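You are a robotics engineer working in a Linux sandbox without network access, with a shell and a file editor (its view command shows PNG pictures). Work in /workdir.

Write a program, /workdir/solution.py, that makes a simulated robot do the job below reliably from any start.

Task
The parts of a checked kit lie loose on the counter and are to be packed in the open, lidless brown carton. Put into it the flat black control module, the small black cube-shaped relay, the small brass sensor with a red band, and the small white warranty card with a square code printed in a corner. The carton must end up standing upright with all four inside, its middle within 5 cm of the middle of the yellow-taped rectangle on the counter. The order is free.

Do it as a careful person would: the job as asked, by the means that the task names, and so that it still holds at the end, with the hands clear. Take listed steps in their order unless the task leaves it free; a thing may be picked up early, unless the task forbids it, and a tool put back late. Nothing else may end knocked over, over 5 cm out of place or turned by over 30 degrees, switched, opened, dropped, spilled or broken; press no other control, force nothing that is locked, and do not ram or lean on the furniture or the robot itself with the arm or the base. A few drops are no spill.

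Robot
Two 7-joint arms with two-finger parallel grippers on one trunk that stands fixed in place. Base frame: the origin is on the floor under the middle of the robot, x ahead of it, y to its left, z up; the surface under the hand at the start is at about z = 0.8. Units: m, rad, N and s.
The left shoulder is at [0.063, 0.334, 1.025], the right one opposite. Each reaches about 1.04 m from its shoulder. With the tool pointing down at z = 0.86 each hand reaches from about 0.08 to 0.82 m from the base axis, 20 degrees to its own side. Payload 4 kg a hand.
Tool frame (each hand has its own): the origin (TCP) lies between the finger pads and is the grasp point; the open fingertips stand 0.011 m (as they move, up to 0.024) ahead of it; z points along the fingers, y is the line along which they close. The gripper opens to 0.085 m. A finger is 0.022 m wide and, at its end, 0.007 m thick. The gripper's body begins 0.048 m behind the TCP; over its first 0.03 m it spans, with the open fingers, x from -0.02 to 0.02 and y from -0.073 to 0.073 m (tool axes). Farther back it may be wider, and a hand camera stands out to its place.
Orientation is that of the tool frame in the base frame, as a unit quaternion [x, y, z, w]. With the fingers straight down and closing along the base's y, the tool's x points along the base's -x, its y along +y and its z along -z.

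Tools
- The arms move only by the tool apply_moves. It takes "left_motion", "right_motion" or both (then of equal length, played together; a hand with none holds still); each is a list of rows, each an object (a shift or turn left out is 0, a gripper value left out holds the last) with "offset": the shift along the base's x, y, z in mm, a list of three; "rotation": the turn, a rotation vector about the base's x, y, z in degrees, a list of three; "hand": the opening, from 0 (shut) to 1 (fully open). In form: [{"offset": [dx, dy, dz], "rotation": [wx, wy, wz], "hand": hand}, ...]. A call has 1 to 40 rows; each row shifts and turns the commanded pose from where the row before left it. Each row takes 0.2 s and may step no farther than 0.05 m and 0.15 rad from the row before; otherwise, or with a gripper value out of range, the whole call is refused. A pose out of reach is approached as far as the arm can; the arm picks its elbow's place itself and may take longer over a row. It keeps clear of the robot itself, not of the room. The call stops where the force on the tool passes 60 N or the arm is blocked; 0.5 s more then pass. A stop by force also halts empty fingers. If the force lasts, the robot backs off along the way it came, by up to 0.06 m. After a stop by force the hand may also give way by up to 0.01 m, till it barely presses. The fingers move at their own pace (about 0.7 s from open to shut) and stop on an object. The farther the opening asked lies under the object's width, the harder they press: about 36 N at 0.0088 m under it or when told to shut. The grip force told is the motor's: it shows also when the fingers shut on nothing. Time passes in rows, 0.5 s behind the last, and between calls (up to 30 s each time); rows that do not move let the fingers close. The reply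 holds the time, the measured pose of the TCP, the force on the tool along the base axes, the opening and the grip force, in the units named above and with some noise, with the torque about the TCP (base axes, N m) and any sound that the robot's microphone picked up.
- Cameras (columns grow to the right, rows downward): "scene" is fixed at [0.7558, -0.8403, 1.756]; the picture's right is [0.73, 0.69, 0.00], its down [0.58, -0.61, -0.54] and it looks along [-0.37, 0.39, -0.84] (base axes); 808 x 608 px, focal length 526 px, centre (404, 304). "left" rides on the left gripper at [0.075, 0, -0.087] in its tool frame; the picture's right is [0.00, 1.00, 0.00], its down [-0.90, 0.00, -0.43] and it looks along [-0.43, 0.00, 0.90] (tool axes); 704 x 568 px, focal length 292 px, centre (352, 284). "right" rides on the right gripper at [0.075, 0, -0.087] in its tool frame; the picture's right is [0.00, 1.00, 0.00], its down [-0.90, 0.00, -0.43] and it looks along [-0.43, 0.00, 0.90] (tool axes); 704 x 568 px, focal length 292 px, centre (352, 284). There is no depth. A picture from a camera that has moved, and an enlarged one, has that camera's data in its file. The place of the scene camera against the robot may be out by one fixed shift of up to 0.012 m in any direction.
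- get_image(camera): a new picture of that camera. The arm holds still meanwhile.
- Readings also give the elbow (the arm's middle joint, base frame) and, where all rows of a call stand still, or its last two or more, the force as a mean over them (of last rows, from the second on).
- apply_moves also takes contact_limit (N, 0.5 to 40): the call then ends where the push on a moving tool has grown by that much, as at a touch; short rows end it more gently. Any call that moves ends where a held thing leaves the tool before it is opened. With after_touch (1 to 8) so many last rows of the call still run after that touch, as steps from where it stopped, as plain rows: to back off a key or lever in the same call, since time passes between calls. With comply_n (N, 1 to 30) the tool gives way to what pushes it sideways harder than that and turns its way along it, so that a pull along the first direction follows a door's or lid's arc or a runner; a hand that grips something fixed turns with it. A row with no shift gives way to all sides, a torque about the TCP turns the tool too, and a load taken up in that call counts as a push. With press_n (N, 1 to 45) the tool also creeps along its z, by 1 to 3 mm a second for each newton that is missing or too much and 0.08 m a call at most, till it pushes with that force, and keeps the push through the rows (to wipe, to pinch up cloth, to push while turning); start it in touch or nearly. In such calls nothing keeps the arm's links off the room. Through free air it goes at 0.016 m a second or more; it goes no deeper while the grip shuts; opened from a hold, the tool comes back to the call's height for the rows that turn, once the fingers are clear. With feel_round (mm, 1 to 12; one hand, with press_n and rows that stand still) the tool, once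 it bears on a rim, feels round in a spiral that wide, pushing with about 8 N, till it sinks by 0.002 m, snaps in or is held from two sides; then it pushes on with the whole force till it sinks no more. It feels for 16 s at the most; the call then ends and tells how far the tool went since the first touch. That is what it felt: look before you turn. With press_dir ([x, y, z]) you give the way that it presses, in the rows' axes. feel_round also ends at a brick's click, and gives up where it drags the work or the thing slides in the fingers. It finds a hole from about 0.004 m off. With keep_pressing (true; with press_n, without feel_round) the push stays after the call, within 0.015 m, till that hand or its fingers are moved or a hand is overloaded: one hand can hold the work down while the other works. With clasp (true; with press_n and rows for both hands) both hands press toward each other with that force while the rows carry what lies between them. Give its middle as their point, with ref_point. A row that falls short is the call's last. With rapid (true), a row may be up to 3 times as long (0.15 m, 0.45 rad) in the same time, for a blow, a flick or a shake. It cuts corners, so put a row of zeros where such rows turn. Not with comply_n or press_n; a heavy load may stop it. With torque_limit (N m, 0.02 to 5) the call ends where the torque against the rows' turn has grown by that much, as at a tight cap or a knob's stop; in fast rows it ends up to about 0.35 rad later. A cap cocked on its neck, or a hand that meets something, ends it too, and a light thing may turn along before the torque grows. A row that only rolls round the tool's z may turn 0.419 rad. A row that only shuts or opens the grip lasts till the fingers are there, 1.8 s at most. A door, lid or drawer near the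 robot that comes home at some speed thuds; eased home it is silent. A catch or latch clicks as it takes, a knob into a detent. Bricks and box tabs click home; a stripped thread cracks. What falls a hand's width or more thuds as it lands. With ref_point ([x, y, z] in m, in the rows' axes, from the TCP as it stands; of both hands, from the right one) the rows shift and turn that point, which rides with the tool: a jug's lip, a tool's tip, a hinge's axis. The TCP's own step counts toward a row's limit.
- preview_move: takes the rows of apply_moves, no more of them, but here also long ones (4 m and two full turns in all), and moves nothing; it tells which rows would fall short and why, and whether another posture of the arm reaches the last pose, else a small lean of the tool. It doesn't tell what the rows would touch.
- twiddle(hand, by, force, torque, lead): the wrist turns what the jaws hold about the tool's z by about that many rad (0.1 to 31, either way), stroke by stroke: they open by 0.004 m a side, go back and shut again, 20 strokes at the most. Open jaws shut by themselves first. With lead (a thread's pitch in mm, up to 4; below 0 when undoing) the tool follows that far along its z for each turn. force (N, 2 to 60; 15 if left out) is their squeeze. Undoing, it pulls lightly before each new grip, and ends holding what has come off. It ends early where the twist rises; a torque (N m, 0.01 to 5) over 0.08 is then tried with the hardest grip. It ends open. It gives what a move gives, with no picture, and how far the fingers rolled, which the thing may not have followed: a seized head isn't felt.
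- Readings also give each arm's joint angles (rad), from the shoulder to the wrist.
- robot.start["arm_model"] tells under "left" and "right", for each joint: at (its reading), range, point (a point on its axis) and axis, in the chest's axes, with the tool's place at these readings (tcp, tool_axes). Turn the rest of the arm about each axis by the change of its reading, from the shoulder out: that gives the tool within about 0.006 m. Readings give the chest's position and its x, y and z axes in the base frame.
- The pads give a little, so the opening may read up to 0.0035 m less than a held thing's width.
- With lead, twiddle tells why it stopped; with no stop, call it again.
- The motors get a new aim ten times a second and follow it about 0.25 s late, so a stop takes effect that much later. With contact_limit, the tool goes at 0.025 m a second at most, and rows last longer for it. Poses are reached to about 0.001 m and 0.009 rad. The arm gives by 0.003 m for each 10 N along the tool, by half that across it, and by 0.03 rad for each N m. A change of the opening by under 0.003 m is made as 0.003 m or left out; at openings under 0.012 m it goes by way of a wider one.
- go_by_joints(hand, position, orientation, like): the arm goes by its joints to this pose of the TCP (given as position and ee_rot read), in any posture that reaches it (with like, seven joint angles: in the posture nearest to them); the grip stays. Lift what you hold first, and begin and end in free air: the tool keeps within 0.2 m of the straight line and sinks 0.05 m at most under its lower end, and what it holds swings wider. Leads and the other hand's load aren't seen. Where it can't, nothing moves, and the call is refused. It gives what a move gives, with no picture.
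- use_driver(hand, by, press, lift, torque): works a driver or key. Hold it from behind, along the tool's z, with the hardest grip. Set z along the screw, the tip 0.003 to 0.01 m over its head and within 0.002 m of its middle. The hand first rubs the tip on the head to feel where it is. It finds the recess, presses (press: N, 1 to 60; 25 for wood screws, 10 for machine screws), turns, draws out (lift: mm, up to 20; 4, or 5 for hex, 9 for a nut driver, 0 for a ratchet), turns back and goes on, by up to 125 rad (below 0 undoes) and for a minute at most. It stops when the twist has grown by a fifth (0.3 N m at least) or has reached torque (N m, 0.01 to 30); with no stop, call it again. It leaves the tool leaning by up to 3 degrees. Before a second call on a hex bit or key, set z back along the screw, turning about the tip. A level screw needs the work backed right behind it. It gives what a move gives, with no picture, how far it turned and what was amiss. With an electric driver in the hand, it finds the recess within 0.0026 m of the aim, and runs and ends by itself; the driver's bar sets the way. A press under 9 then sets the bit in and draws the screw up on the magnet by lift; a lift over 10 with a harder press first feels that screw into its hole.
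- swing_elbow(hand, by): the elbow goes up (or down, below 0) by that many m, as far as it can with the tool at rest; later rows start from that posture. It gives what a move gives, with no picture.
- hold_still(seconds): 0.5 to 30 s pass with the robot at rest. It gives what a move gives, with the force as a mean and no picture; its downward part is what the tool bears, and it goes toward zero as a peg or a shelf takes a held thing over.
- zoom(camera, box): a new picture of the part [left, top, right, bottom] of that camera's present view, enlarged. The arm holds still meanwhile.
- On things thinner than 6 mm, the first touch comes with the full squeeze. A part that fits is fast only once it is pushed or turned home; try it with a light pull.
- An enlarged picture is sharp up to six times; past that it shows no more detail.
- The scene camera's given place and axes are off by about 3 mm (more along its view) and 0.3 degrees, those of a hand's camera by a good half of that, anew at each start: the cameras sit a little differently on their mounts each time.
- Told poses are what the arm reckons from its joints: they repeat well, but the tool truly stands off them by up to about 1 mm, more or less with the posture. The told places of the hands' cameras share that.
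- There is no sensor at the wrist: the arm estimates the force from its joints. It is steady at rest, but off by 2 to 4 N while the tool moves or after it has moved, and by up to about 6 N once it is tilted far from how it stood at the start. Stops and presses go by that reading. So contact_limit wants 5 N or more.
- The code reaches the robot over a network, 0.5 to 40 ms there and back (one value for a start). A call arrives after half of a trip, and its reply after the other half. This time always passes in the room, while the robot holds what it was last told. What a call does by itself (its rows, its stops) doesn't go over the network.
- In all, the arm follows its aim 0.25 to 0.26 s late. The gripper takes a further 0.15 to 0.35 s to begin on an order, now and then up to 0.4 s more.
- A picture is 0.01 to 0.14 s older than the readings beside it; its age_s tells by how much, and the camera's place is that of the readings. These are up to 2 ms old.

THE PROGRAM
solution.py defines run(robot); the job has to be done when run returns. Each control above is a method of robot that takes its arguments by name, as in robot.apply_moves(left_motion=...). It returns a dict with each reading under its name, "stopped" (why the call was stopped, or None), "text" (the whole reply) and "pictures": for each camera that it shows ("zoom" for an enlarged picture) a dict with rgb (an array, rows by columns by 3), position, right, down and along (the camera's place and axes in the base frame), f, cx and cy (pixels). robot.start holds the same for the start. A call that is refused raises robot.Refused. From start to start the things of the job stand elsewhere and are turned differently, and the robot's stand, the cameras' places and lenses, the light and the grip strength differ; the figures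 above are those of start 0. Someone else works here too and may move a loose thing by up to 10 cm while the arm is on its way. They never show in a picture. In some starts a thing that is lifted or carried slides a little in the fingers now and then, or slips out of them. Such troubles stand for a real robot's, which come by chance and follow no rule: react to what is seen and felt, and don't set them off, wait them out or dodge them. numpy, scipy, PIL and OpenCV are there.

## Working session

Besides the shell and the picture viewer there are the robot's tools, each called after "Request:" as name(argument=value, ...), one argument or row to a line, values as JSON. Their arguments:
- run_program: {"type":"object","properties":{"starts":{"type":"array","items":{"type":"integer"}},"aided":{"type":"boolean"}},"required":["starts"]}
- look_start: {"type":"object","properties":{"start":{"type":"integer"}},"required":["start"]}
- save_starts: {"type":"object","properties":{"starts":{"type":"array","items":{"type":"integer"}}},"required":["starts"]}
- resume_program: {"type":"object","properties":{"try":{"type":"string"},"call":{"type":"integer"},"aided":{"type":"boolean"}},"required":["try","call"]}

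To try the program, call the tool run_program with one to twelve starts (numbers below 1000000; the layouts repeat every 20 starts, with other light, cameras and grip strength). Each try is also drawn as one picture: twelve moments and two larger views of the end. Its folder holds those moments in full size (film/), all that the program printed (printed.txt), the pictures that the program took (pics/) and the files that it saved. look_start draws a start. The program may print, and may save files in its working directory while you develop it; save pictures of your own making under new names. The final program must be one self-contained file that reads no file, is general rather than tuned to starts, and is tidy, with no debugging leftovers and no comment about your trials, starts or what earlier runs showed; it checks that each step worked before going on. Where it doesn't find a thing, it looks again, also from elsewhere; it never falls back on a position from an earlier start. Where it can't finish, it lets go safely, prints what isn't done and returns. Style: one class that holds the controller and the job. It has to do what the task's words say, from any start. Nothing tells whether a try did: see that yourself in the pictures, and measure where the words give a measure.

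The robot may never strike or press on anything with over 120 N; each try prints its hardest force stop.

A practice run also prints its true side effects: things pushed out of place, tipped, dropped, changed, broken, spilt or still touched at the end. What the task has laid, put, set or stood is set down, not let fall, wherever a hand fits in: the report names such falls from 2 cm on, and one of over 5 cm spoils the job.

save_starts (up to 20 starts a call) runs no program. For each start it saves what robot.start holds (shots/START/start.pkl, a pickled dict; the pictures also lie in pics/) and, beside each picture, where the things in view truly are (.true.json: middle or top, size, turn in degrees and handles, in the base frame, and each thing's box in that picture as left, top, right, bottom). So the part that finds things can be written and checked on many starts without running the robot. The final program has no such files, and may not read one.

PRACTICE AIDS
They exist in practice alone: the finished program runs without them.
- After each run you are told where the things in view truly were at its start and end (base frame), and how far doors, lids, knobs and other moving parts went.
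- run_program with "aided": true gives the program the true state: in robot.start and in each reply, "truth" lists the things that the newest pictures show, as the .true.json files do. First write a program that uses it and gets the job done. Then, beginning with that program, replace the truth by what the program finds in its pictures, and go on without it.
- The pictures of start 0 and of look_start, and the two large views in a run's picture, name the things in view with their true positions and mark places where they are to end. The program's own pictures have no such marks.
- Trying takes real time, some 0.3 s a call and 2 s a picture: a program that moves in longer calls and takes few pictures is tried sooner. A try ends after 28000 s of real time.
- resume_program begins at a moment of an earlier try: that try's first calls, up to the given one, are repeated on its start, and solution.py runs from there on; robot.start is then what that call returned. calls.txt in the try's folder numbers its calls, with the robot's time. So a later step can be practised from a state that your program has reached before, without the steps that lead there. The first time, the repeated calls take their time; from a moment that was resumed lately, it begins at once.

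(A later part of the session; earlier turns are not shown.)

Request:
run_program(
  starts=[0],
  aided=true,
)

```text
start 0: the program ran to its end; ended at 47 s after 34 calls; force stops 0; side effects: warranty is still touched; picture: runs/003_start0/film.png
truly, at the start (base frame, m): control module M 4108 middle [0.313, -0.124, 0.813], turned -33.0 degrees; open carton middle [0.385, -0.428, 0.844], turned -178.0 degrees; relay middle [0.326, -0.305, 0.813], turned -95.0 degrees; temperature sensor middle [0.508, -0.586, 0.809], turned 94.0 degrees; warranty card middle [0.37, -0.63, 0.8], its own corners [[0.313, -0.6, 0.8], [0.36, -0.694, 0.8], [0.427, -0.66, 0.8], [0.38, -0.566, 0.8]], 100% lying open; packing area top [0.595, -0.61, 0.8], turned -90.0 degrees; right catch middle [0.598, 0.042, 0.844], turned to 0.0 degrees (shut 0.0, open 110.0); cable lug middle [0.575, -0.067, 0.812], turned 69.0 degrees; cable lug middle [0.56, -0.096, 0.811], turned -95.0 degrees; cable lug middle [0.561, -0.09, 0.808], turned -27.0 degrees; cable lug middle [0.586, -0.083, 0.807], turned -44.0 degrees; cable lug middle [0.601, -0.089, 0.815], turned 156.0 degrees; cable lug middle [0.572, -0.122, 0.815], turned 172.0 degrees; cable lug middle [0.566, -0.098, 0.804], turned -139.0 degrees; cable lug middle [0.615, -0.077, 0.806], turned -7.0 degrees; cable lug middle [0.568, -0.111, 0.807], turned 96.0 degrees
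truly, at the end (base frame, m): control module M 4108 middle [0.313, -0.124, 0.813], turned -33.0 degrees; open carton middle [0.385, -0.428, 0.844], turned -178.0 degrees; relay middle [0.326, -0.305, 0.813], turned -95.0 degrees; temperature sensor middle [0.508, -0.586, 0.809], turned 94.0 degrees; warranty card middle [0.378, -0.638, 0.948], its own corners [[0.341, -0.586, 0.948], [0.341, -0.691, 0.948], [0.416, -0.691, 0.947], [0.416, -0.586, 0.943]], 100% lying open; packing area top [0.595, -0.61, 0.8], turned -90.0 degrees; organiser lid middle [0.502, 0.337, 0.884], turned to 147.0 degrees (shut 0.0, open 140.0); open organiser middle [0.36, 0.338, 0.821], turned -90.0 degrees; goods-in pad middle [0.595, -0.82, 0.804], turned 180.0 degrees; right catch middle [0.274, 0.264, 0.83], turned to 110.0 degrees (shut 0.0, open 110.0); left catch middle [0.276, 0.414, 0.83], turned to 110.0 degrees (shut 0.0, open 110.0); left catch middle [0.577, 0.191, 0.844], turned to 0.0 degrees (shut 0.0, open 110.0); box lid middle [0.337, 0.601, 0.87], turned to -0.0 degrees (shut 0.0, open 125.0); weighing tub middle [0.74, -0.55, 0.843], turned -90.0 degrees; mailer tuck flap middle [0.725, -0.799, 0.838], turned to 0.5 degrees (shut -17.0, open 90.0); mailer tab middle [0.722, -0.82, 0.85], turned to 0.0 degrees (shut 0.0, open 150.0)
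truly, parts that move: right catch turns from 0 (shut) to 110 (open) degrees: 0 at the start, 0 to 110 on the way, 110 at the end; organiser lid turns from 0 (shut) to 140 (open) degrees: 147 at the start, 147 to 147 on the way, 147 at the end; right catch turns from 0 (shut) to 110 (open) degrees: 110 at the start, 110 to 110 on the way, 110 at the end; left catch turns from 0 (shut) to 110 (open) degrees: 0 at the start, 0 to 0 on the way, 0 at the end; box lid turns from 0 (shut) to 125 (open) degrees: -0 at the start, -0 to -0 on the way, -0 at the end; organiser lid turns from 0 (shut) to 140 (open) degrees: -0 at the start, -0 to -0 on the way, -0 at the end; right catch turns from 0 (shut) to 110 (open) degrees: 0 at the start, 0 to 0 on the way, 0 at the end; organiser lid turns from 0 (shut) to 140 (open) degrees: 147 at the start, 147 to 147 on the way, 147 at the end
0.381, -0.567, 0.8]], 'lies_open': 1.0}
slid t 33.2 stop None [0.2613, -0.6394, 0.8203] [1.0, -0.001, 0.0, 0.001] F [1.9, -0.7, 7.3] gap 0.0521 gf 2.2 q [-0.57, 0.54, 0.58, 2.1, -0.5, 0.64, 1.5] pics []
  card {'centre': [0.247, -0.641, 0.8], 'top_z': 0.8, 'own_corners': [[0.209, -0.588, 0.799], [0.209, -0.693, 0.799], [0.284, -0.693, 0.8], [0.284, -0.588, 0.8]], 'lies_open': 1.0}
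up t 34.3 stop None [0.2602, -0.6396, 0.9167] [1.0, -0.002, 0.001, 0.003] F [-1.9, -2.8, -0.2] gap 0.0513 gf 0.0 q [-0.45, 0.35, 0.71, 1.98, -0.28, 0.91, 1.31] pics []
  card {'centre': [0.246, -0.64, 0.8], 'top_z': 0.8, 'own_corners': [[0.209, -0.587, 0.799], [0.208, -0.692, 0.798], [0.283, -0.692, 0.8], [0.284, -0.587, 0.8]], 'lies_open': 1.0}
level t 37.9 stop None [0.1497, -0.6396, 0.9003] [0.5, -0.495, 0.504, -0.501] F [-2.5, -6.1, -4.6] gap 0.0346 gf 0.0 q [-2.0, 1.13, 0.26, 2.03, -1.01, 1.78, 1.7] pics []
level t 39.1 stop None [0.1507, -0.6392, 0.8005] [0.502, -0.499, 0.498, -0.501] F [-2.3, -4.4, -4.3] gap 0.0346 gf 0.1 q [-2.01, 1.37, 0.22, 1.89, -1.05, 1.71, 1.78] pics []
in t 42.0 stop None [0.2096, -0.6409, 0.8002] [-0.501, 0.503, -0.499, 0.497] F [-0.5, -4.4, -2.8] gap 0.0346 gf 0.1 q [-1.92, 1.37, 0.16, 1.98, -1.17, 1.62, 1.82] pics []
  card {'centre': [0.246, -0.64, 0.8], 'top_z': 0.8, 'own_corners': [[0.209, -0.587, 0.799], [0.208, -0.692, 0.798], [0.283, -0.692, 0.8], [0.284, -0.587, 0.8]], 'lies_open': 1.0}
shut t 43.4 stop None [0.2094, -0.6409, 0.8002] [-0.501, 0.503, -0.499, 0.497] F [-0.7, -4.3, -2.8] gap 0.0015 gf 36.0 q [-1.92, 1.37, 0.16, 1.98, -1.17, 1.62, 1.82] pics []
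  card {'centre': [0.246, -0.64, 0.801], 'top_z': 0.804, 'own_corners': [[0.209, -0.587, 0.799], [0.208, -0.692, 0.799], [0.283, -0.692, 0.803], [0.284, -0.587, 0.803]], 'lies_open': 1.0}
lift t 44.6 stop None [0.2099, -0.6403, 0.8309] [-0.5, 0.498, -0.5, 0.502] F [-1.0, -4.7, -3.7] gap 0.0015 gf 35.8 q [-1.92, 1.3, 0.16, 2.03, -1.15, 1.64, 1.8] pics []
  card {'centre': [0.247, -0.639, 0.829], 'top_z': 0.83, 'own_corners': [[0.209, -0.586, 0.83], [0.209, -0.691, 0.83], [0.284, -0.691, 0.829], [0.284, -0.586, 0.825]], 'lies_open': 1.0}
lift t 47.0 stop None [0.3414, -0.6395, 0.949] [0.499, -0.5, 0.501, -0.5] F [-1.6, -3.8, -3.9] gap 0.0015 gf 36.0 q [-1.66, 0.98, 0.01, 2.29, -1.48, 1.57, 1.7] pics []
  card {'centre': [0.378, -0.638, 0.948], 'top_z': 0.949, 'own_corners': [[0.341, -0.586, 0.948], [0.341, -0.691, 0.948], [0.416, -0.691, 0.947], [0.416, -0.586, 0.943]], 'lies_open': 1.0}
```

```bash
cd /workdir; grep -v "^left\|^chest" runs/003_start0/printed.txt | cut -c1-260 | head -24; ls runs/003_start0/pics/*.png | xargs -n1 basename | tr '\n' ' '; python3 -c "
from PIL import Image
import glob
z=sorted(glob.glob('runs/003_start0/pics/*zoom.png'))
print([Image.open(f).size for f in z])
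W=Image.new('RGB',(1500,568)); x=0
for f in z[:4]:
    im=Image.open(f); W.paste(im,(x,0)); x+=im.size[0]
W.save('/tmp/m2.png')
"; cat runs/003_start0/pics/0*zoom.json | cut -c1-1000
```

```text
l t 10.4 stop None [0.3492, 0.1486, 1.1206] [0.453, -0.452, 0.542, 0.545] F [1.5, 0.2, -2.8] gap 0.0851 gf 0.1 q [-1.17, 1.08, -1.22, 2.27, -0.99, 0.95, 2.49] pics []
h t 11.2 stop None [0.3498, -0.3496, 1.0997] [0.707, -0.707, -0.003, 0.001] F [-0.2, -0.4, -0.3] gap 0.0851 gf 0.1 q [0.23, -0.06, 0.29, 1.74, 0.02, 1.46, -1.52] pics []
h t 12.6 stop None [0.3498, -0.3496, 1.0998] [0.707, -0.707, -0.003, 0.001] F [0.1, -0.5, -0.2] gap 0.0426 gf 0.1 q [0.23, -0.06, 0.29, 1.74, 0.02, 1.46, -1.52] pics []
h t 13.9 stop None [0.3498, -0.3496, 1.0998] [0.707, -0.707, -0.003, 0.001] F [-0.1, -0.7, -0.3] gap 0.0 gf 26.0 q [0.23, -0.06, 0.29, 1.74, 0.02, 1.46, -1.52] pics []
h t 18.6 stop None [0.3501, -0.3495, 1.0996] [1.0, 0.004, -0.001, -0.004] F [-0.2, -1.8, -0.3] gap 0.0851 gf 0.0 q [0.28, -0.06, 0.34, 1.74, 0.01, 1.46, 0.06] pics []
  card {'centre': [0.37, -0.63, 0.8], 'top_z': 0.8, 'own_corners': [[0.313, -0.6, 0.8], [0.36, -0.694, 0.8], [0.427, -0.66, 0.8], [0.38, -0.566, 0.8]], 'lies_open': 1.0}
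above t 25.2 stop None [0.3831, -0.6243, 0.9187] [0.974, 0.228, 0.0, -0.002] F [0.1, 0.0, -0.6] gap 0.0513 gf 0.1 q [-0.35, 0.47, 0.57, 1.75, -0.3, 1.01, 1.49] pics []
near t 26.3 stop None [0.3832, -0.6228, 0.8359] [0.973, 0.233, 0.002, 0.003] F [-3.1, -0.8, 0.9] gap 0.0513 gf 0.1 q [-0.39, 0.6, 0.51, 1.86, -0.41, 0.78, 1.59] pics []
touch t 28.1 stop stopped in row 6 (right hand): the force on the tool changed by as much as was asked; the commanded pose now lies on the row's line, as far along as the tool got [0.3836, -0.6235, 0.8203] [0.973, 0.23, 0.0, 0.0] F [-0.6, -0.6, 1.5] gap 0.0513
time_s: 28.1
right_position: [0.3836, -0.6235, 0.8203]
right_ee_rot: [0.973, 0.23, 0.0, 0.0]
right_contact_force: [-0.6, -0.6, 1.5]
right_torque: [0.04, 0.06, 0.06]
right_finger_gap: 0.0513
right_gripper_force: 0.1
right_joint angles: [-0.408, 0.632, 0.489, 1.868, -0.422, 0.745, 1.595]
right_elbow: [0.2879, -0.435, 1.3629]
right joints allow a turn about the tool's z of: [5.411, -2.793]
stopped in row 6 (right hand): the force on the tool changed by as much as was asked; the commanded pose now lies on the row's line, as far along as the tool got
press t 29.3 stop None [0.3836, -0.6236, 0.8201] [0.973, 0.23, 0.001, -0.001] F [-0.8, -0.9, 8.2] gap 0.0521 gf 1.3 q [-0.41, 0.63, 0.48, 1.87, -0.42, 0.74, 1.6] pics []
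  card {'centre': [0.37, -0.63, 0.8], 'top_z': 0.8, 'own_corners': [[0.313, -0.6, 0.8], [0.36, -0.694, 0.8], [0.427, -0.661, 0.8], [0.381, -0.567, 0.8]], 'lies_open': 1.0}
slid t 33.2 stop None [0.2613, -0.6394, 0.8203] [1.0, -0.001, 0.0, 0.001] F [1.9, -0.7, 7.3] gap 0.0521 gf 2.2 q [-0.57, 0.54, 0.58, 2.1, -0.5, 0.64, 1.5] pics []
  card {'centre': [0.247, -0.641, 0.8], 'top_z': 0.8, 'own_corners': [[0.209, -0.588, 0.799], [0.209, -0.693, 0.799], [0.284, -0.693, 0.8], [0.284, -0.588, 0.8]], 'lies_open': 1.0}
000_left.png 000_right.png 000_scene.png 006_zoom.png 009_zoom.png 011_zoom.png 015_zoom.png 019_right.png 023_zoom.png 026_zoom.png 028_right.png 032_right.png 034_right.png 036_zoom.png 039_right.png 041_right.png [(704, 568), (704, 568), (704, 568), (704, 568), (808, 608), (808, 608), (808, 608)]
{"position": [0.3502, 0.2483, 1.1798], "right": [-1.0, 0.0039, 0.0017], "down": [-0.0006, 0.2647, -0.9643], "along": [-0.0041, -0.9643, -0.2647], "f": 689.9, "cx": 352.0, "cy": 530.1, "age_s": 0.091}{"position": [0.3503, 0.2482, 1.1797], "right": [-1.0, 0.0044, 0.0016], "down": [-0.0004, 0.2643, -0.9644], "along": [-0.0046, -0.9644, -0.2643], "f": 689.9, "cx": 352.0, "cy": 530.1, "age_s": 0.087}{"position": [0.3502, 0.2482, 1.1797], "right": [-1.0, 0.0044, 0.0015], "down": [-0.0003, 0.2644, -0.9644], "along": [-0.0046, -0.9644, -0.2644], "f": 689.9, "cx": 352.0, "cy": 530.1, "age_s": 0.083}{"position": [0.3502, 0.2482, 1.1797], "right": [-1.0, 0.0043, 0.0015], "down": [-0.0004, 0.2644, -0.9644], "along": [-0.0045, -0.9644, -0.2644], "f": 689.9, "cx": 352.0, "cy": 530.1, "age_s": 0.104}{"position": [0.7558, -0.8403, 1.756], "right": [0.7284, 0.6851, 0.0], "down": [0.5774, -0.6138, -0.5384], "along": [-0.3689, 0.3922, -0.8427], "f": 2665.0, "cx": 761.2, "cy": -116.5, "age_s":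 0.087}{"pos
```

View /tmp/m2.png

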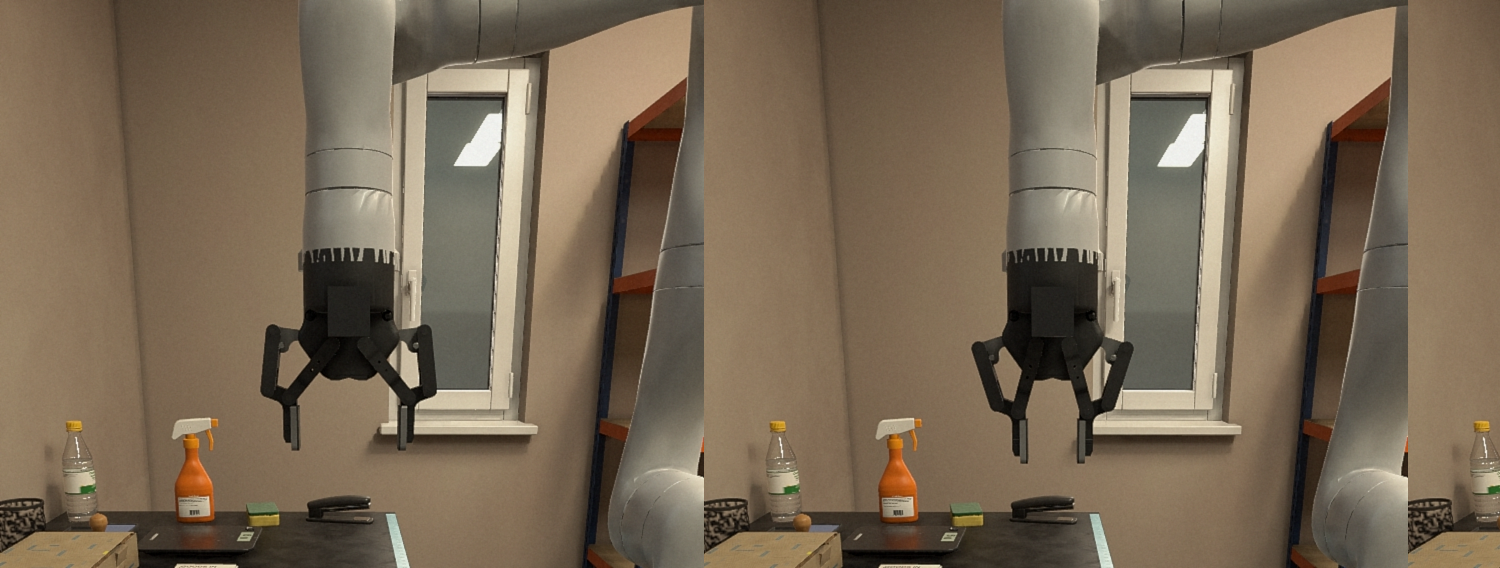

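View /workdir/runs/003_start0/film.png

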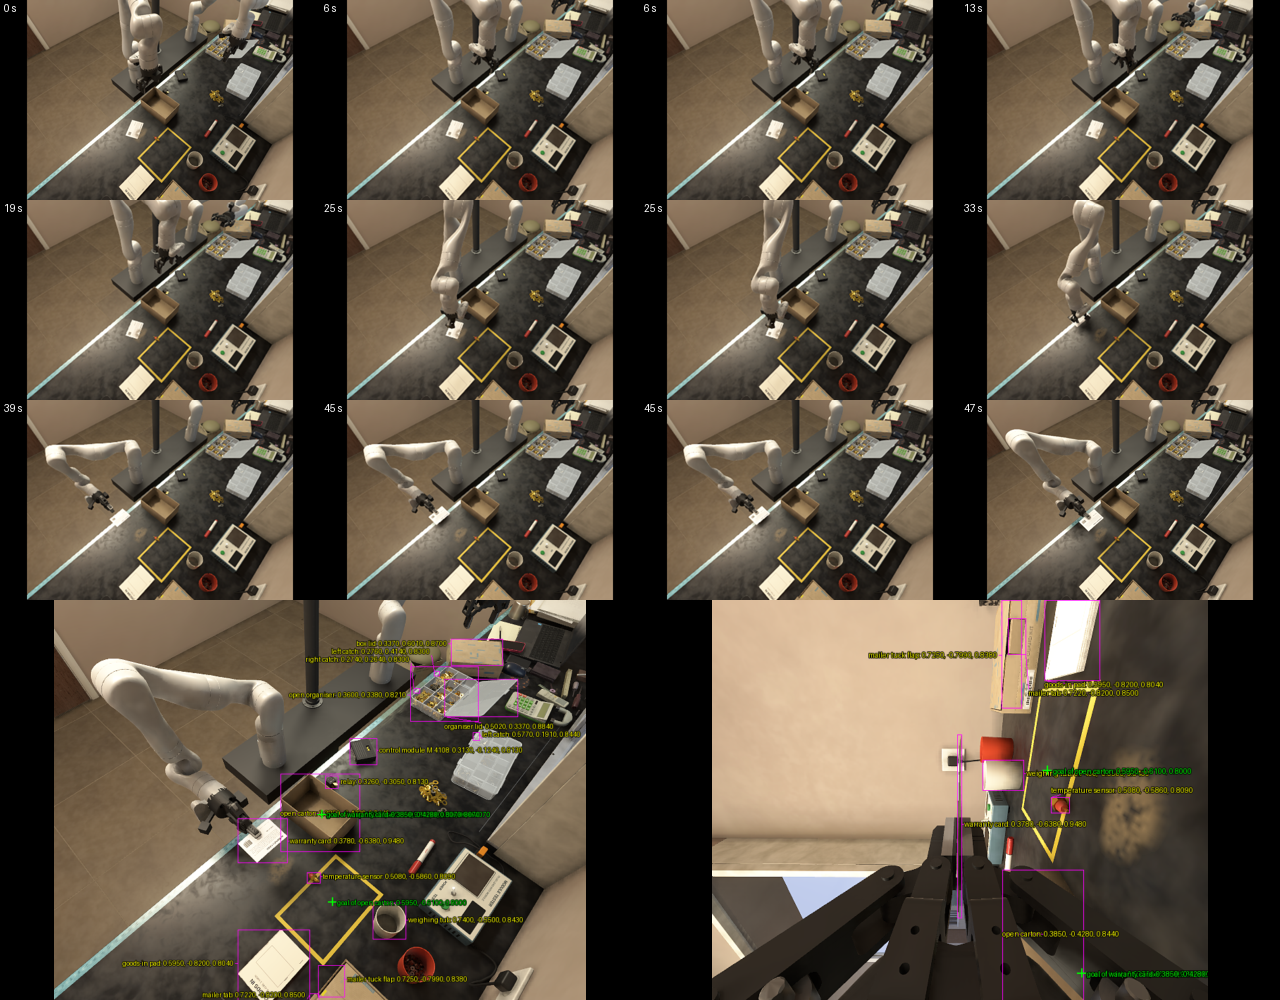

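```bash
cd /workdir; cat > dev/util.py <<'EOF'
import numpy as np, cv2, json, glob, pickle
from PIL import Image
def load(png):
    c=json.load(open(png[:-4]+'.json'))
    for k in ('position','right','down','along'): c[k]=np.array(c[k])
    c['rgb']=np.array(Image.open(png).convert('RGB')); return c
def project(c,P):
    d=np.asarray(P)-c['position']; z=d@c['along']
    return np.stack([c['cx']+c['f']*(d@c['right'])/z,c['cy']+c['f']*(d@c['down'])/z],-1)
def save(a,f='/tmp/o.png'): Image.fromarray(np.clip(a,0,255).astype(np.uint8)).save(f)
EOF
cat > dev/t2.py <<'EOF'
exec(open('dev/util.py').read())
out=[]
for n in ['006','009','011','015']:
    c=load(f'runs/003_start0/pics/{n}_zoom.png')
    a=np.arange(-0.11,0.11,0.0005); h=np.arange(0.26,-0.04,-0.0005)
    A,H=np.meshgrid(a,h)
    P=np.stack([0.3498+A,-0.3496+0*A,1.0997+H],-1)
    uv=project(c,P).astype(np.float32)-0.5
    im=cv2.remap(c['rgb'],uv[...,0],uv[...,1],cv2.INTER_LINEAR)
    im=((im/255.)**0.6*255).astype(np.uint8)
    g=im.copy()
    for v in np.arange(-0.1,0.101,0.02):
        x=int((v+0.11)/0.0005); cv2.line(g,(x,0),(x,600),(0,255,0),1); cv2.putText(im,'%d'%round(v*1000),(x-8,595),0,0.35,(255,0,0))
    for v in np.arange(-0.02,0.26,0.02):
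        y=int((0.26-v)/0.0005); cv2.line(g,(0,y),(440,y),(0,255,0),1); cv2.putText(im,'%d'%round(v*1000),(2,y),0,0.35,(255,0,0))
    out.append(im*0.75+g*0.25)
save(np.hstack(out))
EOF
python3 dev/t2.py
```

```text
(no output)
```

View /tmp/o.png

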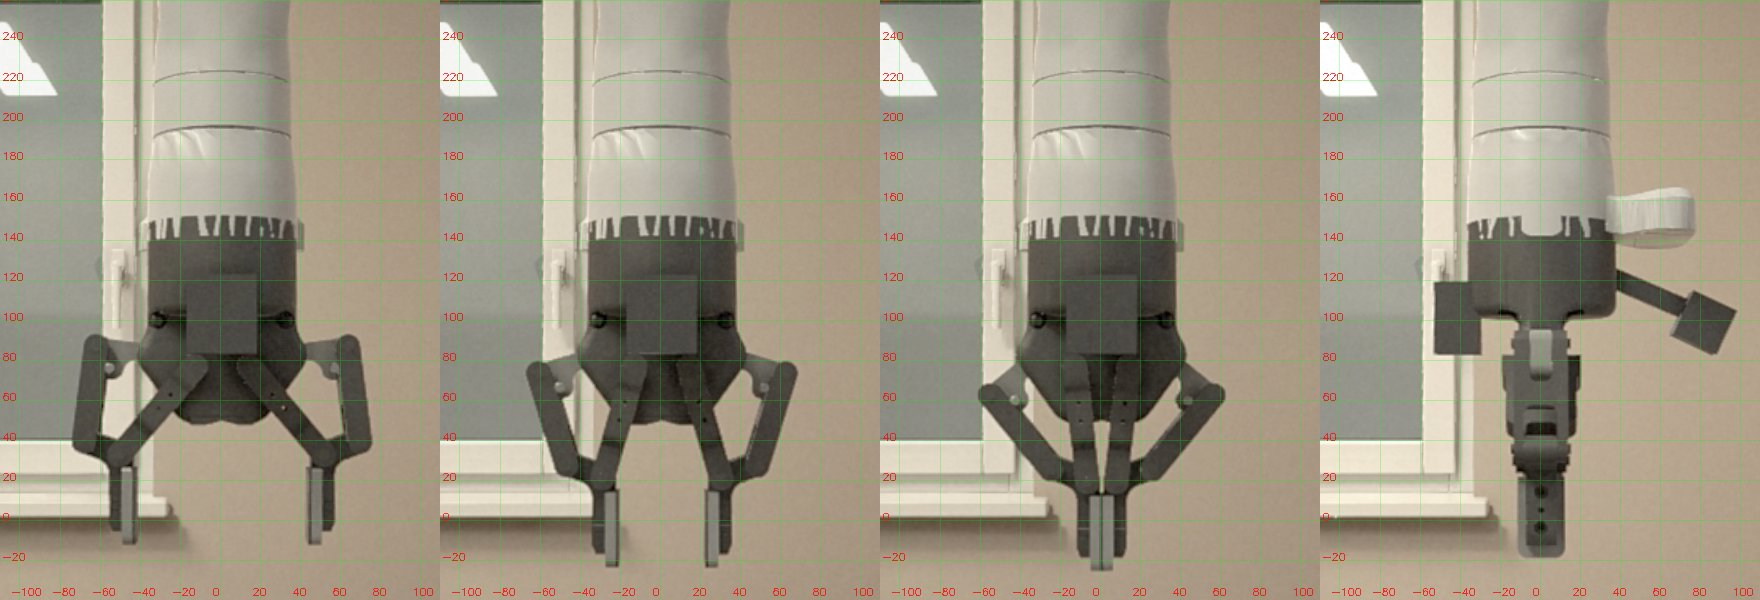

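```bash
cd /workdir; python3 -c "
import pickle
for s in range(20):
    d=pickle.load(open(f'shots/{s}/start.pkl','rb'))
    print(s,d['right_ee_rot'],d['right_joint angles'][6],d['left_ee_rot'],d['left_joint angles'][6])
" | cut -c1-110 | awk 'NR%3==0'
cat > solution.py <<'EOF'
import json
import numpy as np
from scipy.spatial.transform import Rotation

TOP = 0.8
DOWN = np.diag([-1.0, 1.0, -1.0])
FULL = 0.085
KEY = {'module': 'control module', 'relay': 'relay', 'sensor': 'temperature sensor', 'card': 'warranty card',
       'carton': 'open carton', 'tape': 'packing area'}


def unit(a):
    return np.array([np.cos(a), np.sin(a)])


def wrap(a, period=2 * np.pi):
    return (a + period / 2) % period - period / 2


class Packer:
    def __init__(self, robot):
        self.robot = robot
        self.now = robot.start
        pts = np.array(robot.start['arm_model']['right']['point']) + robot.start['chest position']
        tcp = np.array(robot.start['arm_model']['right']['tcp']) + robot.start['chest position']
        self.shoulder = pts[1]
        self.hand_length = np.linalg.norm(tcp - pts[5])
        self.reach = np.linalg.norm(pts[3] - pts[1]) + np.linalg.norm(pts[5] - pts[3]) - 0.02
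        self.truth = {}
        self.log = []
        self.note(robot.start)

    def note(self, rep):
        for t in rep.get('truth', []):
            for k, v in KEY.items():
                if t['name'].startswith(v):
                    self.truth[k] = t

    def true(self, k):
        t = self.truth[k]
        if k == 'card':
            c = np.array(t['own_corners'])
            d = c[1] - c[0] + c[2] - c[3]
            return np.array([*c.mean(0)[:2], np.arctan2(d[1], d[0])])
        return np.array([*t.get('centre', t.get('top'))[:2], np.radians(t['yaw'])])

    @staticmethod
    def axes(pose):
        return Rotation.from_rotvec([pose[5], -pose[4], 0]).as_matrix() @ Rotation.from_rotvec([0, 0, pose[3]]).as_matrix() @ DOWN

    def azimuth(self, p):
        return np.arctan2(p[1] - self.shoulder[1], p[0] - self.shoulder[0])

    def pose(self):
        p = np.array(self.now['right_position'])
        R = Rotation.from_quat(self.now['right_ee_rot']).as_matrix()
        z = R[:, 2]
        flat = np.hypot(z[0], z[1])
        lean = z[:2] / max(flat, 1e-9) * np.arctan2(flat, -z[2])
        y = Rotation.from_rotvec([-lean[1], lean[0], 0]).apply(R[:, 1])
        yaw = np.arctan2(-y[0], y[1])
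        guess = self.azimuth(p) + np.pi + self.now['right_joint angles'][6]
        return np.array([*p, guess + wrap(yaw - guess), *lean])

    def reachable(self, p, yaw, lean=(0, 0)):
        out = unit(self.azimuth(p))
        for k in range(60):
            for s in (1, -1):
                pose = np.array([*p, yaw, *(np.array(lean) + s * 0.01 * k * out)])
                d = np.linalg.norm(pose[:3] - self.hand_length * self.axes(pose)[:, 2] - self.shoulder)
                if 0.27 < d < self.reach:
                    return pose
        return np.array([*p, yaw, *lean])

    def handy(self, p, yaw, period=np.pi):
        mid = self.azimuth(p) + np.pi - 0.2
        return mid + wrap(yaw - mid, period)

    def move(self, *poses, step=0.04, turn=0.12, gap=None, **limits):
        path = [self.pose()]
        for goal in poses:
            a, d = path[-1], np.array(goal) - path[-1]
            n = int(np.ceil(max(1, np.linalg.norm(d[:3]) / step, (abs(d[3]) + np.linalg.norm(d[4:])) / turn)))
            path += [a + d * (i + 1) / n for i in range(n)]
        rows = [{'offset': ((b[:3] - a[:3]) * 1000).tolist(),
                 'rotation': np.degrees(Rotation.from_matrix(self.axes(b) @ self.axes(a).T).as_rotvec()).tolist()}
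                for a, b in zip(path, path[1:])]
        if gap is not None:
            rows[0]['hand'] = float(np.clip(gap / FULL, 0, 1))
        if not limits:
            rows += [{}, {}]
        for i in range(0, len(rows), 40):
            self.now = self.robot.apply_moves(right_motion=rows[i:i + 40], **limits)
            if self.now['stopped']:
                break
        e = self.pose() - poses[-1]
        if self.now['stopped'] or np.abs(e[:3]).max() > 0.003 or np.abs(e[3:]).max() > 0.02:
            print('  t', self.now['time_s'], 'STOP', str(self.now['stopped'])[:150], 'err', np.round(e, 3), 'q', self.now['right_joint angles'])
        return not self.now['stopped']

    def grip(self, gap):
        self.now = self.robot.apply_moves(right_motion=[{'hand': float(np.clip(gap / FULL, 0, 1))}])
        return self.now['right_finger_gap']

    def look(self, tag):
        rep = self.robot.get_image(camera='right')
        self.note(rep)
        pic = rep['pictures']['right']
        self.log.append({'tag': tag, 'pos': pic['position'].tolist(), 'gap': self.now['right_finger_gap'], 'truth': dict(self.truth)})
        return pic

    def show(self, tag, *keys):
        n = self.now
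        print(tag, 't', n['time_s'], np.round(self.pose(), 3), 'gap', n['right_finger_gap'], 'gf', n['right_gripper_force'], 'F', n['right_contact_force'])
        for k in keys:
            t = self.truth[k]
            print('    ', k, t['centre'], t.get('yaw'), t.get('tilt'), t.get('own_corners', ''))

    @staticmethod
    def tip(gap):
        return np.interp(gap, [0, 0.02, 0.035, 0.051, 0.07, 0.085], [0.0245, 0.0243, 0.023, 0.0203, 0.016, 0.0115])

    def survey(self):
        for x, ys in ((0.36, (-0.32, -0.5, -0.68)), (0.62, (-0.68, -0.5, -0.32, -0.14, 0.04)), (0.36, (0.04, -0.14))):
            for y in ys:
                self.move(self.reachable([x, y, 1.06], np.pi / 2), gap=FULL)
                self.look('survey')

    def close_look(self, name, at, yaw):
        for dx, dy in ((0.03, 0.07), (0.03, -0.07), (-0.06, 0.0)):
            R = self.axes([0, 0, 0, yaw, 0, 0])
            p = np.array([*at[:2], 0.97]) + R @ [dx - 0.02, dy, 0]
            self.move(self.reachable(p, yaw), gap=FULL)
            self.look('close ' + name)

    def pack(self, name):
        width, slot, lean = {'module': (0.07, (-0.018, 0), 0), 'relay': (0.028, (0.045, 0.028), 0.26), 'sensor': (0.021, (0.045, -0.026), 0.26)}[name]
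        at = self.true(name)
        yaw = self.handy(at, at[2] + (0 if name == 'module' else np.pi / 2))
        self.close_look(name, at, yaw)
        at = self.true(name)
        gap = min(FULL, width + 0.022)
        grasp = self.reachable([*at[:2], TOP + 0.004 + self.tip(width)], yaw)
        self.move(self.reachable([*at[:2], 0.93], yaw), gap=gap)
        self.move(self.reachable(grasp[:3] + [0, 0, 0.045], yaw))
        self.look('last ' + name)
        self.show('pre', name)
        self.move(grasp, step=0.005, contact_limit=8)
        self.grip(0)
        self.show('shut')
        self.move(self.reachable([*at[:2], 0.945], yaw, grasp[4:]), step=0.02)
        self.look('held ' + name)
        self.show('lifted', name)
        c = self.true('carton')
        a = np.pi / 2 + wrap(c[2] - np.pi / 2, np.pi) if self.axis is None else self.axis + wrap(c[2] - self.axis, np.pi)
        self.axis = a
        xy = c[:2] + slot[0] * unit(a) + slot[1] * unit(a + np.pi / 2)
        y2 = self.handy(xy, a - np.pi / 2)
        self.move(self.reachable([*xy, 0.945], y2), step=0.03)
        self.look('over ' + name)
        self.show('over', name, 'carton')
        low = self.reachable([*xy, grasp[2] - 0.004], y2, lean * unit(a))
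        self.move(low + [0, 0, 0.12, 0, 0, 0])
        self.move(low + [0, 0, 0.02, 0, 0, 0], step=0.005, contact_limit=8)
        self.move(low, step=0.002, contact_limit=5)
        self.look('down ' + name)
        self.show('down', name, 'carton')
        self.grip(width + 0.012)
        self.move(low + [0, 0, 0.11, 0, 0, 0], step=0.02)
        self.move(self.reachable([*c[:2], 1.0], y2), gap=FULL)
        self.look('placed ' + name)
        self.show('placed', name, 'carton')

    def carton(self):
        c, t = self.true('carton'), self.true('tape')
        a = self.axis + wrap(c[2] - self.axis, np.pi)
        goal = a + wrap(t[2] - a, np.pi)
        v = unit(a + np.pi / 2) * 0.0635
        side = 1 if unit(goal + np.pi / 2)[0] < 0 else -1
        p0 = c[:2] + side * v
        p1 = t[:2] + side * unit(goal + np.pi / 2) * 0.0635
        y0 = self.handy(p0, a + (goal - a) / 2) - (goal - a) / 2
        z = 0.888 - 0.030 + 0.0245
        self.move(self.reachable([*p0, 0.96], y0), gap=0.035)
        self.look('last carton')
        self.move(self.reachable([*p0, z + 0.04], y0))
        self.move(self.reachable([*p0, z], y0), step=0.005, contact_limit=8)
        self.grip(0)
        self.look('shut carton')
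        self.show('shut', 'carton')
        self.move(self.reachable([*p0, z + 0.025], y0), step=0.008)
        self.look('held carton')
        self.show('lifted', 'carton', 'module', 'relay', 'sensor')
        y1 = y0 + goal - a
        self.move(self.reachable([*(p1 - [0.05, 0]), z + 0.025], y1), self.reachable([*p1, z + 0.025], y1), step=0.02, turn=0.08)
        self.look('held carton')
        self.show('there', 'carton')
        self.move(self.reachable([*p1, z - 0.005], y1), step=0.003, contact_limit=6)
        self.show('down')
        self.grip(0.03)
        self.move(self.reachable([*p1, 1.0], y1), step=0.02)
        self.look('placed carton')
        self.show('placed', 'carton', 'module', 'relay', 'sensor')

    def card(self):
        edge = self.true('tape')[0] - 0.355
        c = self.true('card')
        self.close_look('card', c, np.pi)
        c = self.true('card')
        a = wrap(c[2] - np.pi / 2, np.pi)
        p = c[:2] + 0.015 * unit(a)
        self.move([*p, 0.93, np.pi + a, 0, 0], gap=0.051)
        self.move([*p, 0.86, np.pi + a, 0, 0])
        self.look('last card')
        self.move([*p, 0.83, np.pi + a, 0, 0])
        self.move([*p, 0.812, np.pi + a, 0, 0], step=0.003, contact_limit=5)
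        self.now = self.robot.apply_moves(right_motion=[{}] * 3, press_n=8)
        z = self.pose()[2]
        self.move([edge + 0.0215, c[1], z, np.pi, 0, 0], step=0.008, turn=0.04, press_n=8)
        self.move([edge + 0.0215, c[1], 0.93, np.pi, 0, 0])
        self.look('slid card')
        self.show('slid', 'card')
        c = self.true('card')
        level = [np.pi / 2, np.pi / 2, 0]
        self.move([edge - 0.09, c[1], 0.92, *level], gap=0.035)
        self.move([edge - 0.09, c[1], 0.8, *level])
        self.look('level card')
        self.move([edge - 0.030, c[1], 0.8, *level], step=0.005, contact_limit=8)
        self.grip(0)
        self.show('shut')
        self.move([edge - 0.030, c[1], 0.83, *level], step=0.01)
        self.move([edge + 0.12, c[1], 0.95, *level], step=0.03)
        self.look('held card')
        self.show('held', 'card')
        k = self.true('carton')
        a = np.pi / 2 + wrap(k[2] - np.pi / 2, np.pi)
        u = unit(a)
        lean = -np.radians(40) * u
        yaw = a + np.pi / 2
        self.move([*(k[:2] - 0.02 * u), 0.97, yaw, *lean], step=0.03)
        self.look('over card')
        self.show('over', 'card', 'carton')
        self.move([*(k[:2] + 0.0 * u), 0.892, yaw, *lean], step=0.005, contact_limit=8)
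        self.look('down card')
        self.show('down', 'card', 'carton')
        self.move([*(k[:2] - 0.012 * u), 0.875, yaw, *lean], step=0.003, contact_limit=8)
        self.look('down card')
        self.show('down', 'card', 'carton')
        self.grip(0.024)
        self.look('down card')
        self.show('open', 'card', 'carton')
        self.move([*(k[:2] - 0.006 * u), 0.868, yaw, *lean], step=0.003, contact_limit=8)
        self.look('down card')
        self.show('open', 'card', 'carton')
        self.move([*(k[:2] - 0.004 * u), 0.90, yaw, *lean], step=0.003, contact_limit=8)
        self.look('down card')
        self.show('open', 'card', 'carton')
        self.move([*(k[:2] + 0.02 * u), 0.97, yaw, *lean], step=0.01)
        self.move(self.reachable([*(k[:2] - [0.05, 0]), 1.02], yaw), gap=FULL)
        self.look('placed card')
        self.show('placed', 'card', 'carton')

    def run(self):
        p = np.array(self.now['left_position'])
        d = (np.array([0.40, 0.30, 1.15]) - p) / 14
        self.now = self.robot.apply_moves(left_motion=[{'offset': (d * 1000).tolist(), 'rotation': [0, 0, -3]}] * 14)
        self.axis = None
        try:
            self.survey()
            for name in ('sensor', 'relay', 'module'):
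                self.pack(name)
            self.carton()
            self.card()
        finally:
            json.dump(self.log, open('log.json', 'w'))


def run(robot):
    np.set_printoptions(suppress=True, linewidth=200)
    Packer(robot).run()
EOF
```

```text
2 [0.0, 1.0, 0.0, 0.0] -2.813 [0.0, 1.0, 0.0, 0.0] 2.407
5 [0.0, 1.0, 0.0, 0.0] -2.662 [0.0, 1.0, 0.0, 0.001] 2.428
8 [-0.001, 1.0, -0.001, 0.0] -2.887 [0.001, 1.0, -0.001, 0.001] 2.421
11 [-0.001, 1.0, -0.001, 0.0] -2.564 [0.0, 1.0, 0.0, 0.0] 2.41
14 [0.0, 1.0, 0.0, -0.001] -2.548 [0.0, 1.0, 0.0, 0.0] 2.428
17 [0.0, 1.0, 0.0, 0.0] -2.695 [0.0, 1.0, 0.0, 0.0] 2.267
```

Request:
run_program(
  starts=[0],
  aided=true,
)

```text
start 0: the program ran to its end; ended at 206 s after 142 calls; force stops 0; side effects: none; picture: runs/004_start0/film.png
truly, at the start (base frame, m): control module M 4108 middle [0.313, -0.124, 0.813], turned -33.0 degrees; open carton middle [0.385, -0.428, 0.844], turned -178.0 degrees; relay middle [0.326, -0.305, 0.813], turned -95.0 degrees; temperature sensor middle [0.508, -0.586, 0.809], turned 94.0 degrees; warranty card middle [0.37, -0.63, 0.8], its own corners [[0.313, -0.6, 0.8], [0.36, -0.694, 0.8], [0.427, -0.66, 0.8], [0.38, -0.566, 0.8]], 100% lying open; packing area top [0.595, -0.61, 0.8], turned -90.0 degrees; right catch middle [0.598, 0.042, 0.844], turned to 0.0 degrees (shut 0.0, open 110.0); cable lug middle [0.575, -0.067, 0.812], turned 69.0 degrees; cable lug middle [0.56, -0.096, 0.811], turned -95.0 degrees; cable lug middle [0.561, -0.09, 0.808], turned -27.0 degrees; cable lug middle [0.586, -0.083, 0.807], turned -44.0 degrees; cable lug middle [0.601, -0.089, 0.815], turned 156.0 degrees; cable lug middle [0.572, -0.122, 0.815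], turned 172.0 degrees; cable lug middle [0.566, -0.098, 0.804], turned -139.0 degrees; cable lug middle [0.615, -0.077, 0.806], turned -7.0 degrees; cable lug middle [0.568, -0.111, 0.807], turned 96.0 degrees
truly, at the end (base frame, m): control module M 4108 middle [0.596, -0.629, 0.817], turned 1.0 degrees; open carton middle [0.596, -0.611, 0.844], turned -90.0 degrees; relay middle [0.567, -0.56, 0.817], turned -90.0 degrees; temperature sensor middle [0.62, -0.557, 0.813], turned 90.0 degrees; warranty card middle [0.603, -0.675, 0.823], its own corners [[0.551, -0.644, 0.843], [0.656, -0.643, 0.842], [0.656, -0.707, 0.804], [0.551, -0.708, 0.804]], 97% lying open; packing area top [0.595, -0.61, 0.8], turned -90.0 degrees; weighing tub middle [0.74, -0.55, 0.843], turned -90.0 degrees; organiser lid middle [0.502, 0.337, 0.884], turned to 147.0 degrees (shut 0.0, open 140.0); goods-in pad middle [0.595, -0.82, 0.804], turned 180.0 degrees; mailer tuck flap middle [0.725, -0.799, 0.838], turned to 0.5 degrees (shut -17.0, open 90.0); mailer tab middle [0.722, -0.82, 0.85], turned to 0.0 degrees (shut 0.0, open 150.0); open organiser middle [0.36, 0.338, 0.821], turned -90.0 degrees; right catch middle [0.274, 0.264, 0.83], turned to 110.0 degrees (shut 0.0, open 110.0); tub of nuts middle [0.85, -0.59, 0.843], turned -90.0 degrees; mailer lid middle [0.808, -0.8, 0.862], turned to -0.0 degrees (shut 0.0, open 125.0); left catch middle [0.276, 0.414, 0.83], turned to 110.0 degrees (shut 0.0, open 110.0)
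truly, parts that move: right catch turns from 0 (shut) to 110 (open) degrees: 0 at the start, 0 to 110 on the way, 110 at the end; organiser lid turns from 0 (shut) to 140 (open) degrees: 147 at the start, 147 to 147 on the way, 147 at the end; right catch turns from 0 (shut) to 110 (open) degrees: 110 at the start, 110 to 110 on the way, 110 at the end; left catch turns from 0 (shut) to 110 (open) degrees: 0 at the start, 0 to 110 on the way, 110 at the end; box lid turns from 0 (shut) to 125 (open) degrees: -0 at the start, -0 to -0 on the way, -0 at the end; organiser lid turns from 0 (shut) to 140 (open) degrees: -0 at the start, -0 to -0 on the way, -0 at the end; right catch turns from 0 (shut) to 110 (open) degrees: 0 at the start, 0 to 0 on the way, 0 at the end; organiser lid turns from 0 (shut) to 140 (open) degrees: 147 at the start, 147 to 147 on the way, 147 at the end
.26  -0.628  0.927  3.148 -0.     0.002] gap 0.0513 gf 0.0 F [-1.0, 0.3, -0.4]
     card [0.246, -0.632, 0.8] None None [[0.209, -0.579, 0.799], [0.209, -0.684, 0.799], [0.284, -0.685, 0.8], [0.284, -0.58, 0.8]]
shut t 178.7 [ 0.209 -0.632  0.8    1.575  1.567 -0.003] gap 0.0015 gf 36.1 F [-2.3, -4.5, -4.2]
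held t 182.8 [ 0.36  -0.632  0.951  1.563  1.571 -0.009] gap 0.0015 gf 35.7 F [-1.5, -5.2, -4.7]
     card [0.398, -0.632, 0.949] None None [[0.36, -0.579, 0.95], [0.36, -0.684, 0.95], [0.435, -0.685, 0.948], [0.435, -0.58, 0.945]]
over t 189.3 [ 0.594 -0.632  0.97   3.137  0.001 -0.7  ] gap 0.0011 gf 35.7 F [-0.5, -0.6, -0.8]
     card [0.596, -0.654, 0.943] None None [[0.543, -0.631, 0.973], [0.648, -0.631, 0.973], [0.649, -0.677, 0.914], [0.544, -0.677, 0.913]]
     carton [0.596, -0.611, 0.844] -90.0 0 
down t 193.3 [ 0.597 -0.611  0.892  3.148  0.002 -0.692] gap 0.0011 gf 35.4 F [-1.8, -1.0, -1.8]
     card [0.598, -0.634, 0.865] None None [[0.546, -0.611, 0.895], [0.651, -0.611, 0.895], [0.651, -0.656, 0.835], [0.546, -0.657, 0.835]]
     carton [0.596, -0.611, 0.844] -90.0 0 
down t 195.3 [ 0.596 -0.623  0.875  3.137 -0.004 -0.7  ] gap 0.0011 gf 35.6 F [-1.5, -1.5, -2.0]
     card [0.598, -0.647, 0.849] None None [[0.545, -0.623, 0.878], [0.65, -0.623, 0.878], [0.65, -0.672, 0.82], [0.545, -0.673, 0.821]]
     carton [0.596, -0.611, 0.844] -90.0 0 
open t 196.5 [ 0.596 -0.623  0.875  3.137 -0.004 -0.7  ] gap 0.0243 gf 0.1 F [-1.6, -1.5, -1.9]
     card [0.603, -0.675, 0.823] None None [[0.551, -0.644, 0.843], [0.656, -0.643, 0.842], [0.656, -0.707, 0.804], [0.551, -0.708, 0.804]]
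     carton [0.596, -0.611, 0.844] -90.0 0 
open t 197.9 [ 0.596 -0.617  0.868  3.137 -0.004 -0.7  ] gap 0.0243 gf 0.1 F [-1.4, 0.2, -1.0]
     card [0.603, -0.675, 0.823] None None [[0.551, -0.644, 0.843], [0.656, -0.643, 0.842], [0.656, -0.707, 0.804], [0.551, -0.708, 0.804]]
     carton [0.596, -0.611, 0.844] -90.0 0 
open t 200.7 [ 0.596 -0.615  0.9    3.148  0.002 -0.7  ] gap 0.0243 gf 0.0 F [-1.0, -2.6, -0.8]
     card [0.603, -0.675, 0.823] None None [[0.551, -0.644, 0.843], [0.656, -0.643, 0.842], [0.656, -0.707, 0.804], [0.551, -0.708, 0.804]]
     carton [0.596, -0.611, 0.844] -90.0 0 
placed t 205.8 [ 0.547 -0.611  1.02   3.148  0.006  0.002] gap 0.0851 gf 0.0 F [1.0, -1.7, 1.7]
     card [0.603, -0.675, 0.823] None None [[0.551, -0.644, 0.843], [0.656, -0.643, 0.842], [0.656, -0.707, 0.804], [0.551, -0.708, 0.804]]
     carton [0.596, -0.611, 0.844] -90.0 0
```

```bash
cd /workdir; head -62 runs/004_start0/printed.txt | cut -c1-200; ls runs/004_start0
```

```text
pre t 37.1 [ 0.507 -0.586  0.874  3.212  0.     0.   ] gap 0.0437 gf 0.2 F [-0.8, -1.0, 0.2]
     sensor [0.508, -0.586, 0.809] 94.0 0 
shut t 41.0 [ 0.509 -0.586  0.829  3.212  0.     0.   ] gap 0.0209 gf 35.7 F [0.0, -0.3, 1.0]
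lifted t 43.2 [ 0.507 -0.586  0.946  3.212  0.     0.   ] gap 0.0209 gf 35.9 F [-0.7, -1.3, -1.3]
     sensor [0.506, -0.586, 0.926] 94.0 0 
over t 47.0 [ 0.43  -0.453  0.945  1.605 -0.     0.003] gap 0.0209 gf 35.2 F [-1.2, 0.3, 0.8]
     sensor [0.431, -0.451, 0.925] 2.0 1 
     carton [0.385, -0.428, 0.844] -178.0 0 
  t 55.4 STOP stopped in row 8 (right hand): the force on the tool changed by as much as was asked; the commanded pose now lies on the row's line, as far along as t err [ 0.    -0.001  0.009  0.002  0
down t 55.4 [ 0.431 -0.453  0.833  1.608  0.261  0.008] gap 0.0209 gf 35.7 F [-1.2, -2.0, 0.5]
     sensor [0.437, -0.452, 0.814] 2.0 15 
     carton [0.385, -0.428, 0.844] -178.0 0 
placed t 60.2 [ 0.385 -0.428  1.001  1.596  0.003  0.   ] gap 0.0847 gf 0.1 F [-0.2, 0.4, -0.9]
     sensor [0.44, -0.452, 0.813] 2.0 0 
     carton [0.385, -0.428, 0.844] -178.0 0 
pre t 70.1 [ 0.326 -0.305  0.873  3.054 -0.002  0.006] gap 0.0502 gf 0.1 F [-2.1, -1.0, -1.1]
     relay [0.326, -0.305, 0.813] -95.0 0 
shut t 73.8 [ 0.327 -0.305  0.827  3.054 -0.004 -0.002] gap 0.0281 gf 35.7 F [-1.2, -0.8, 1.0]
lifted t 75.9 [ 0.325 -0.305  0.944  3.062  0.    -0.   ] gap 0.0281 gf 36.0 F [0.4, -0.3, -1.3]
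     relay [0.325, -0.305, 0.931] -95.0 0 
over t 79.3 [ 0.429 -0.402  0.944  1.619 -0.001 -0.001] gap 0.0281 gf 35.6 F [-1.6, -0.6, -0.1]
     relay [0.43, -0.402, 0.931] -177.0 0 
     carton [0.385, -0.432, 0.844] -177.0 0 
  t 87.5 STOP stopped in row 7 (right hand): the force on the tool changed by as much as was asked; the commanded pose now lies on the row's line, as far along as t err [ 0.     0.     0.01   0.     0
down t 87.5 [ 0.428 -0.402  0.833  1.624  0.262  0.011] gap 0.0281 gf 36.0 F [-0.2, -0.9, 0.7]
     relay [0.433, -0.401, 0.82] -177.0 15 
     carton [0.385, -0.432, 0.844] -177.0 0 
placed t 92.6 [ 0.385 -0.431  1.     1.625  0.    -0.003] gap 0.0851 gf 0.1 F [0.5, -0.5, -0.5]
     relay [0.435, -0.401, 0.817] -177.0 0 
     carton [0.385, -0.432, 0.844] -177.0 0 
pre t 101.4 [ 0.313 -0.124  0.865  2.57  -0.001  0.002] gap 0.0851 gf 0.0 F [-3.0, -0.4, 0.1]
     module [0.313, -0.124, 0.813] -33.0 0 
shut t 105.9 [ 0.313 -0.124  0.82   2.561 -0.004  0.001] gap 0.0699 gf 35.4 F [-2.0, 0.1, 0.4]
lifted t 108.2 [ 0.314 -0.124  0.945  2.566  0.006  0.   ] gap 0.0699 gf 35.6 F [-1.3, 1.0, -0.5]
     module [0.314, -0.124, 0.938] -32.0 0 
over t 111.4 [ 0.367 -0.434  0.944  1.623 -0.001  0.001] gap 0.0699 gf 35.4 F [-0.7, 0.1, -2.2]
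     module [0.368, -0.434, 0.937] -87.0 0 
     carton [0.385, -0.432, 0.844] -177.0 0 
  t 119.5 STOP stopped in row 8 (right hand): the force on the tool changed by as much as was asked; the commanded pose now lies on the row's line, as far along as t err [-0.     0.     0.008  0.001  
down t 119.5 [ 0.367 -0.433  0.824  1.625  0.001 -0.001] gap 0.0699 gf 35.1 F [-1.1, -1.6, 0.6]
     module [0.368, -0.433, 0.817] -86.0 0 
     carton [0.385, -0.432, 0.844] -177.0 0 
placed t 124.1 [ 0.385 -0.432  1.     1.625  0.001 -0.001] gap 0.0851 gf 0.2 F [-0.3, -1.5, -0.1]
     module [0.367, -0.433, 0.817] -86.0 0 
     carton [0.385, -0.432, 0.844] -177.0 0 
shut t 132.7 [ 0.382 -0.369  0.882  3.194 -0.004  0.006] gap 0.0027 gf 30.5 F [-2.2, -0.1, 0.1]
     carton [0.385, -0.433, 0.844] -177.0 0 
lifted t 134.5 [ 0.382 -0.369  0.908  3.194  0.002  0.002] gap 0.0027 gf 30.8 F [-3.4, -1.0, -3.1]
     carton [0.385, -0.433, 0.869] -177.0 0 
     module [0.367, -0.433, 0.842] -86.0 0 
     relay [0.434, -0.402, 0.843] -177.0 0 
     sensor [0.44, -0.454, 0.838] 3.0 0 
there t 140.1 [ 0.532 -0.609  0.907  4.711  0.004 -0.001] gap 0.0027 gf 30.9 F [0.8, -0.2, -1.8]
     carton [0.596, -0.61, 0.869] -90.0 0 
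  t 142.9 STOP stopped in row 10 (right hand): the force on the tool changed by as much as was asked; the commanded pose now lies on the row's line, as far along as  err [0.    0.    0.005 0.006 0.001
down t 142.9 [ 0.532 -0.61   0.882  4.718  0.001  0.001] gap 0.0027 gf 31.3 F [-1.0, -0.7, -1.1]
placed t 146.4 [ 0.531 -0.609  1.     4.71   0.003 -0.   ] gap 0.03 gf 0.1 F [-0.2, -0.9, 0.6]
     carton [0.596, -0.611, 0.844] -90.0 0 
     module [0.596, -0.629, 0.817] 1.0 0 
     relay [0.567, -0.56, 0.817] -90.0 0 
     sensor [0.62, -0.557, 0.813] 90.0 0 
  t 159.7 STOP stopped in row 6 (right hand): the force on the tool changed by as much as was asked; the commanded pose now lies on the row's line, as far along as t err [ 0.    -0.     0.008  0.001 -
calls.txt
film
film.png
log.json
pics
printed.txt
solution.py
```

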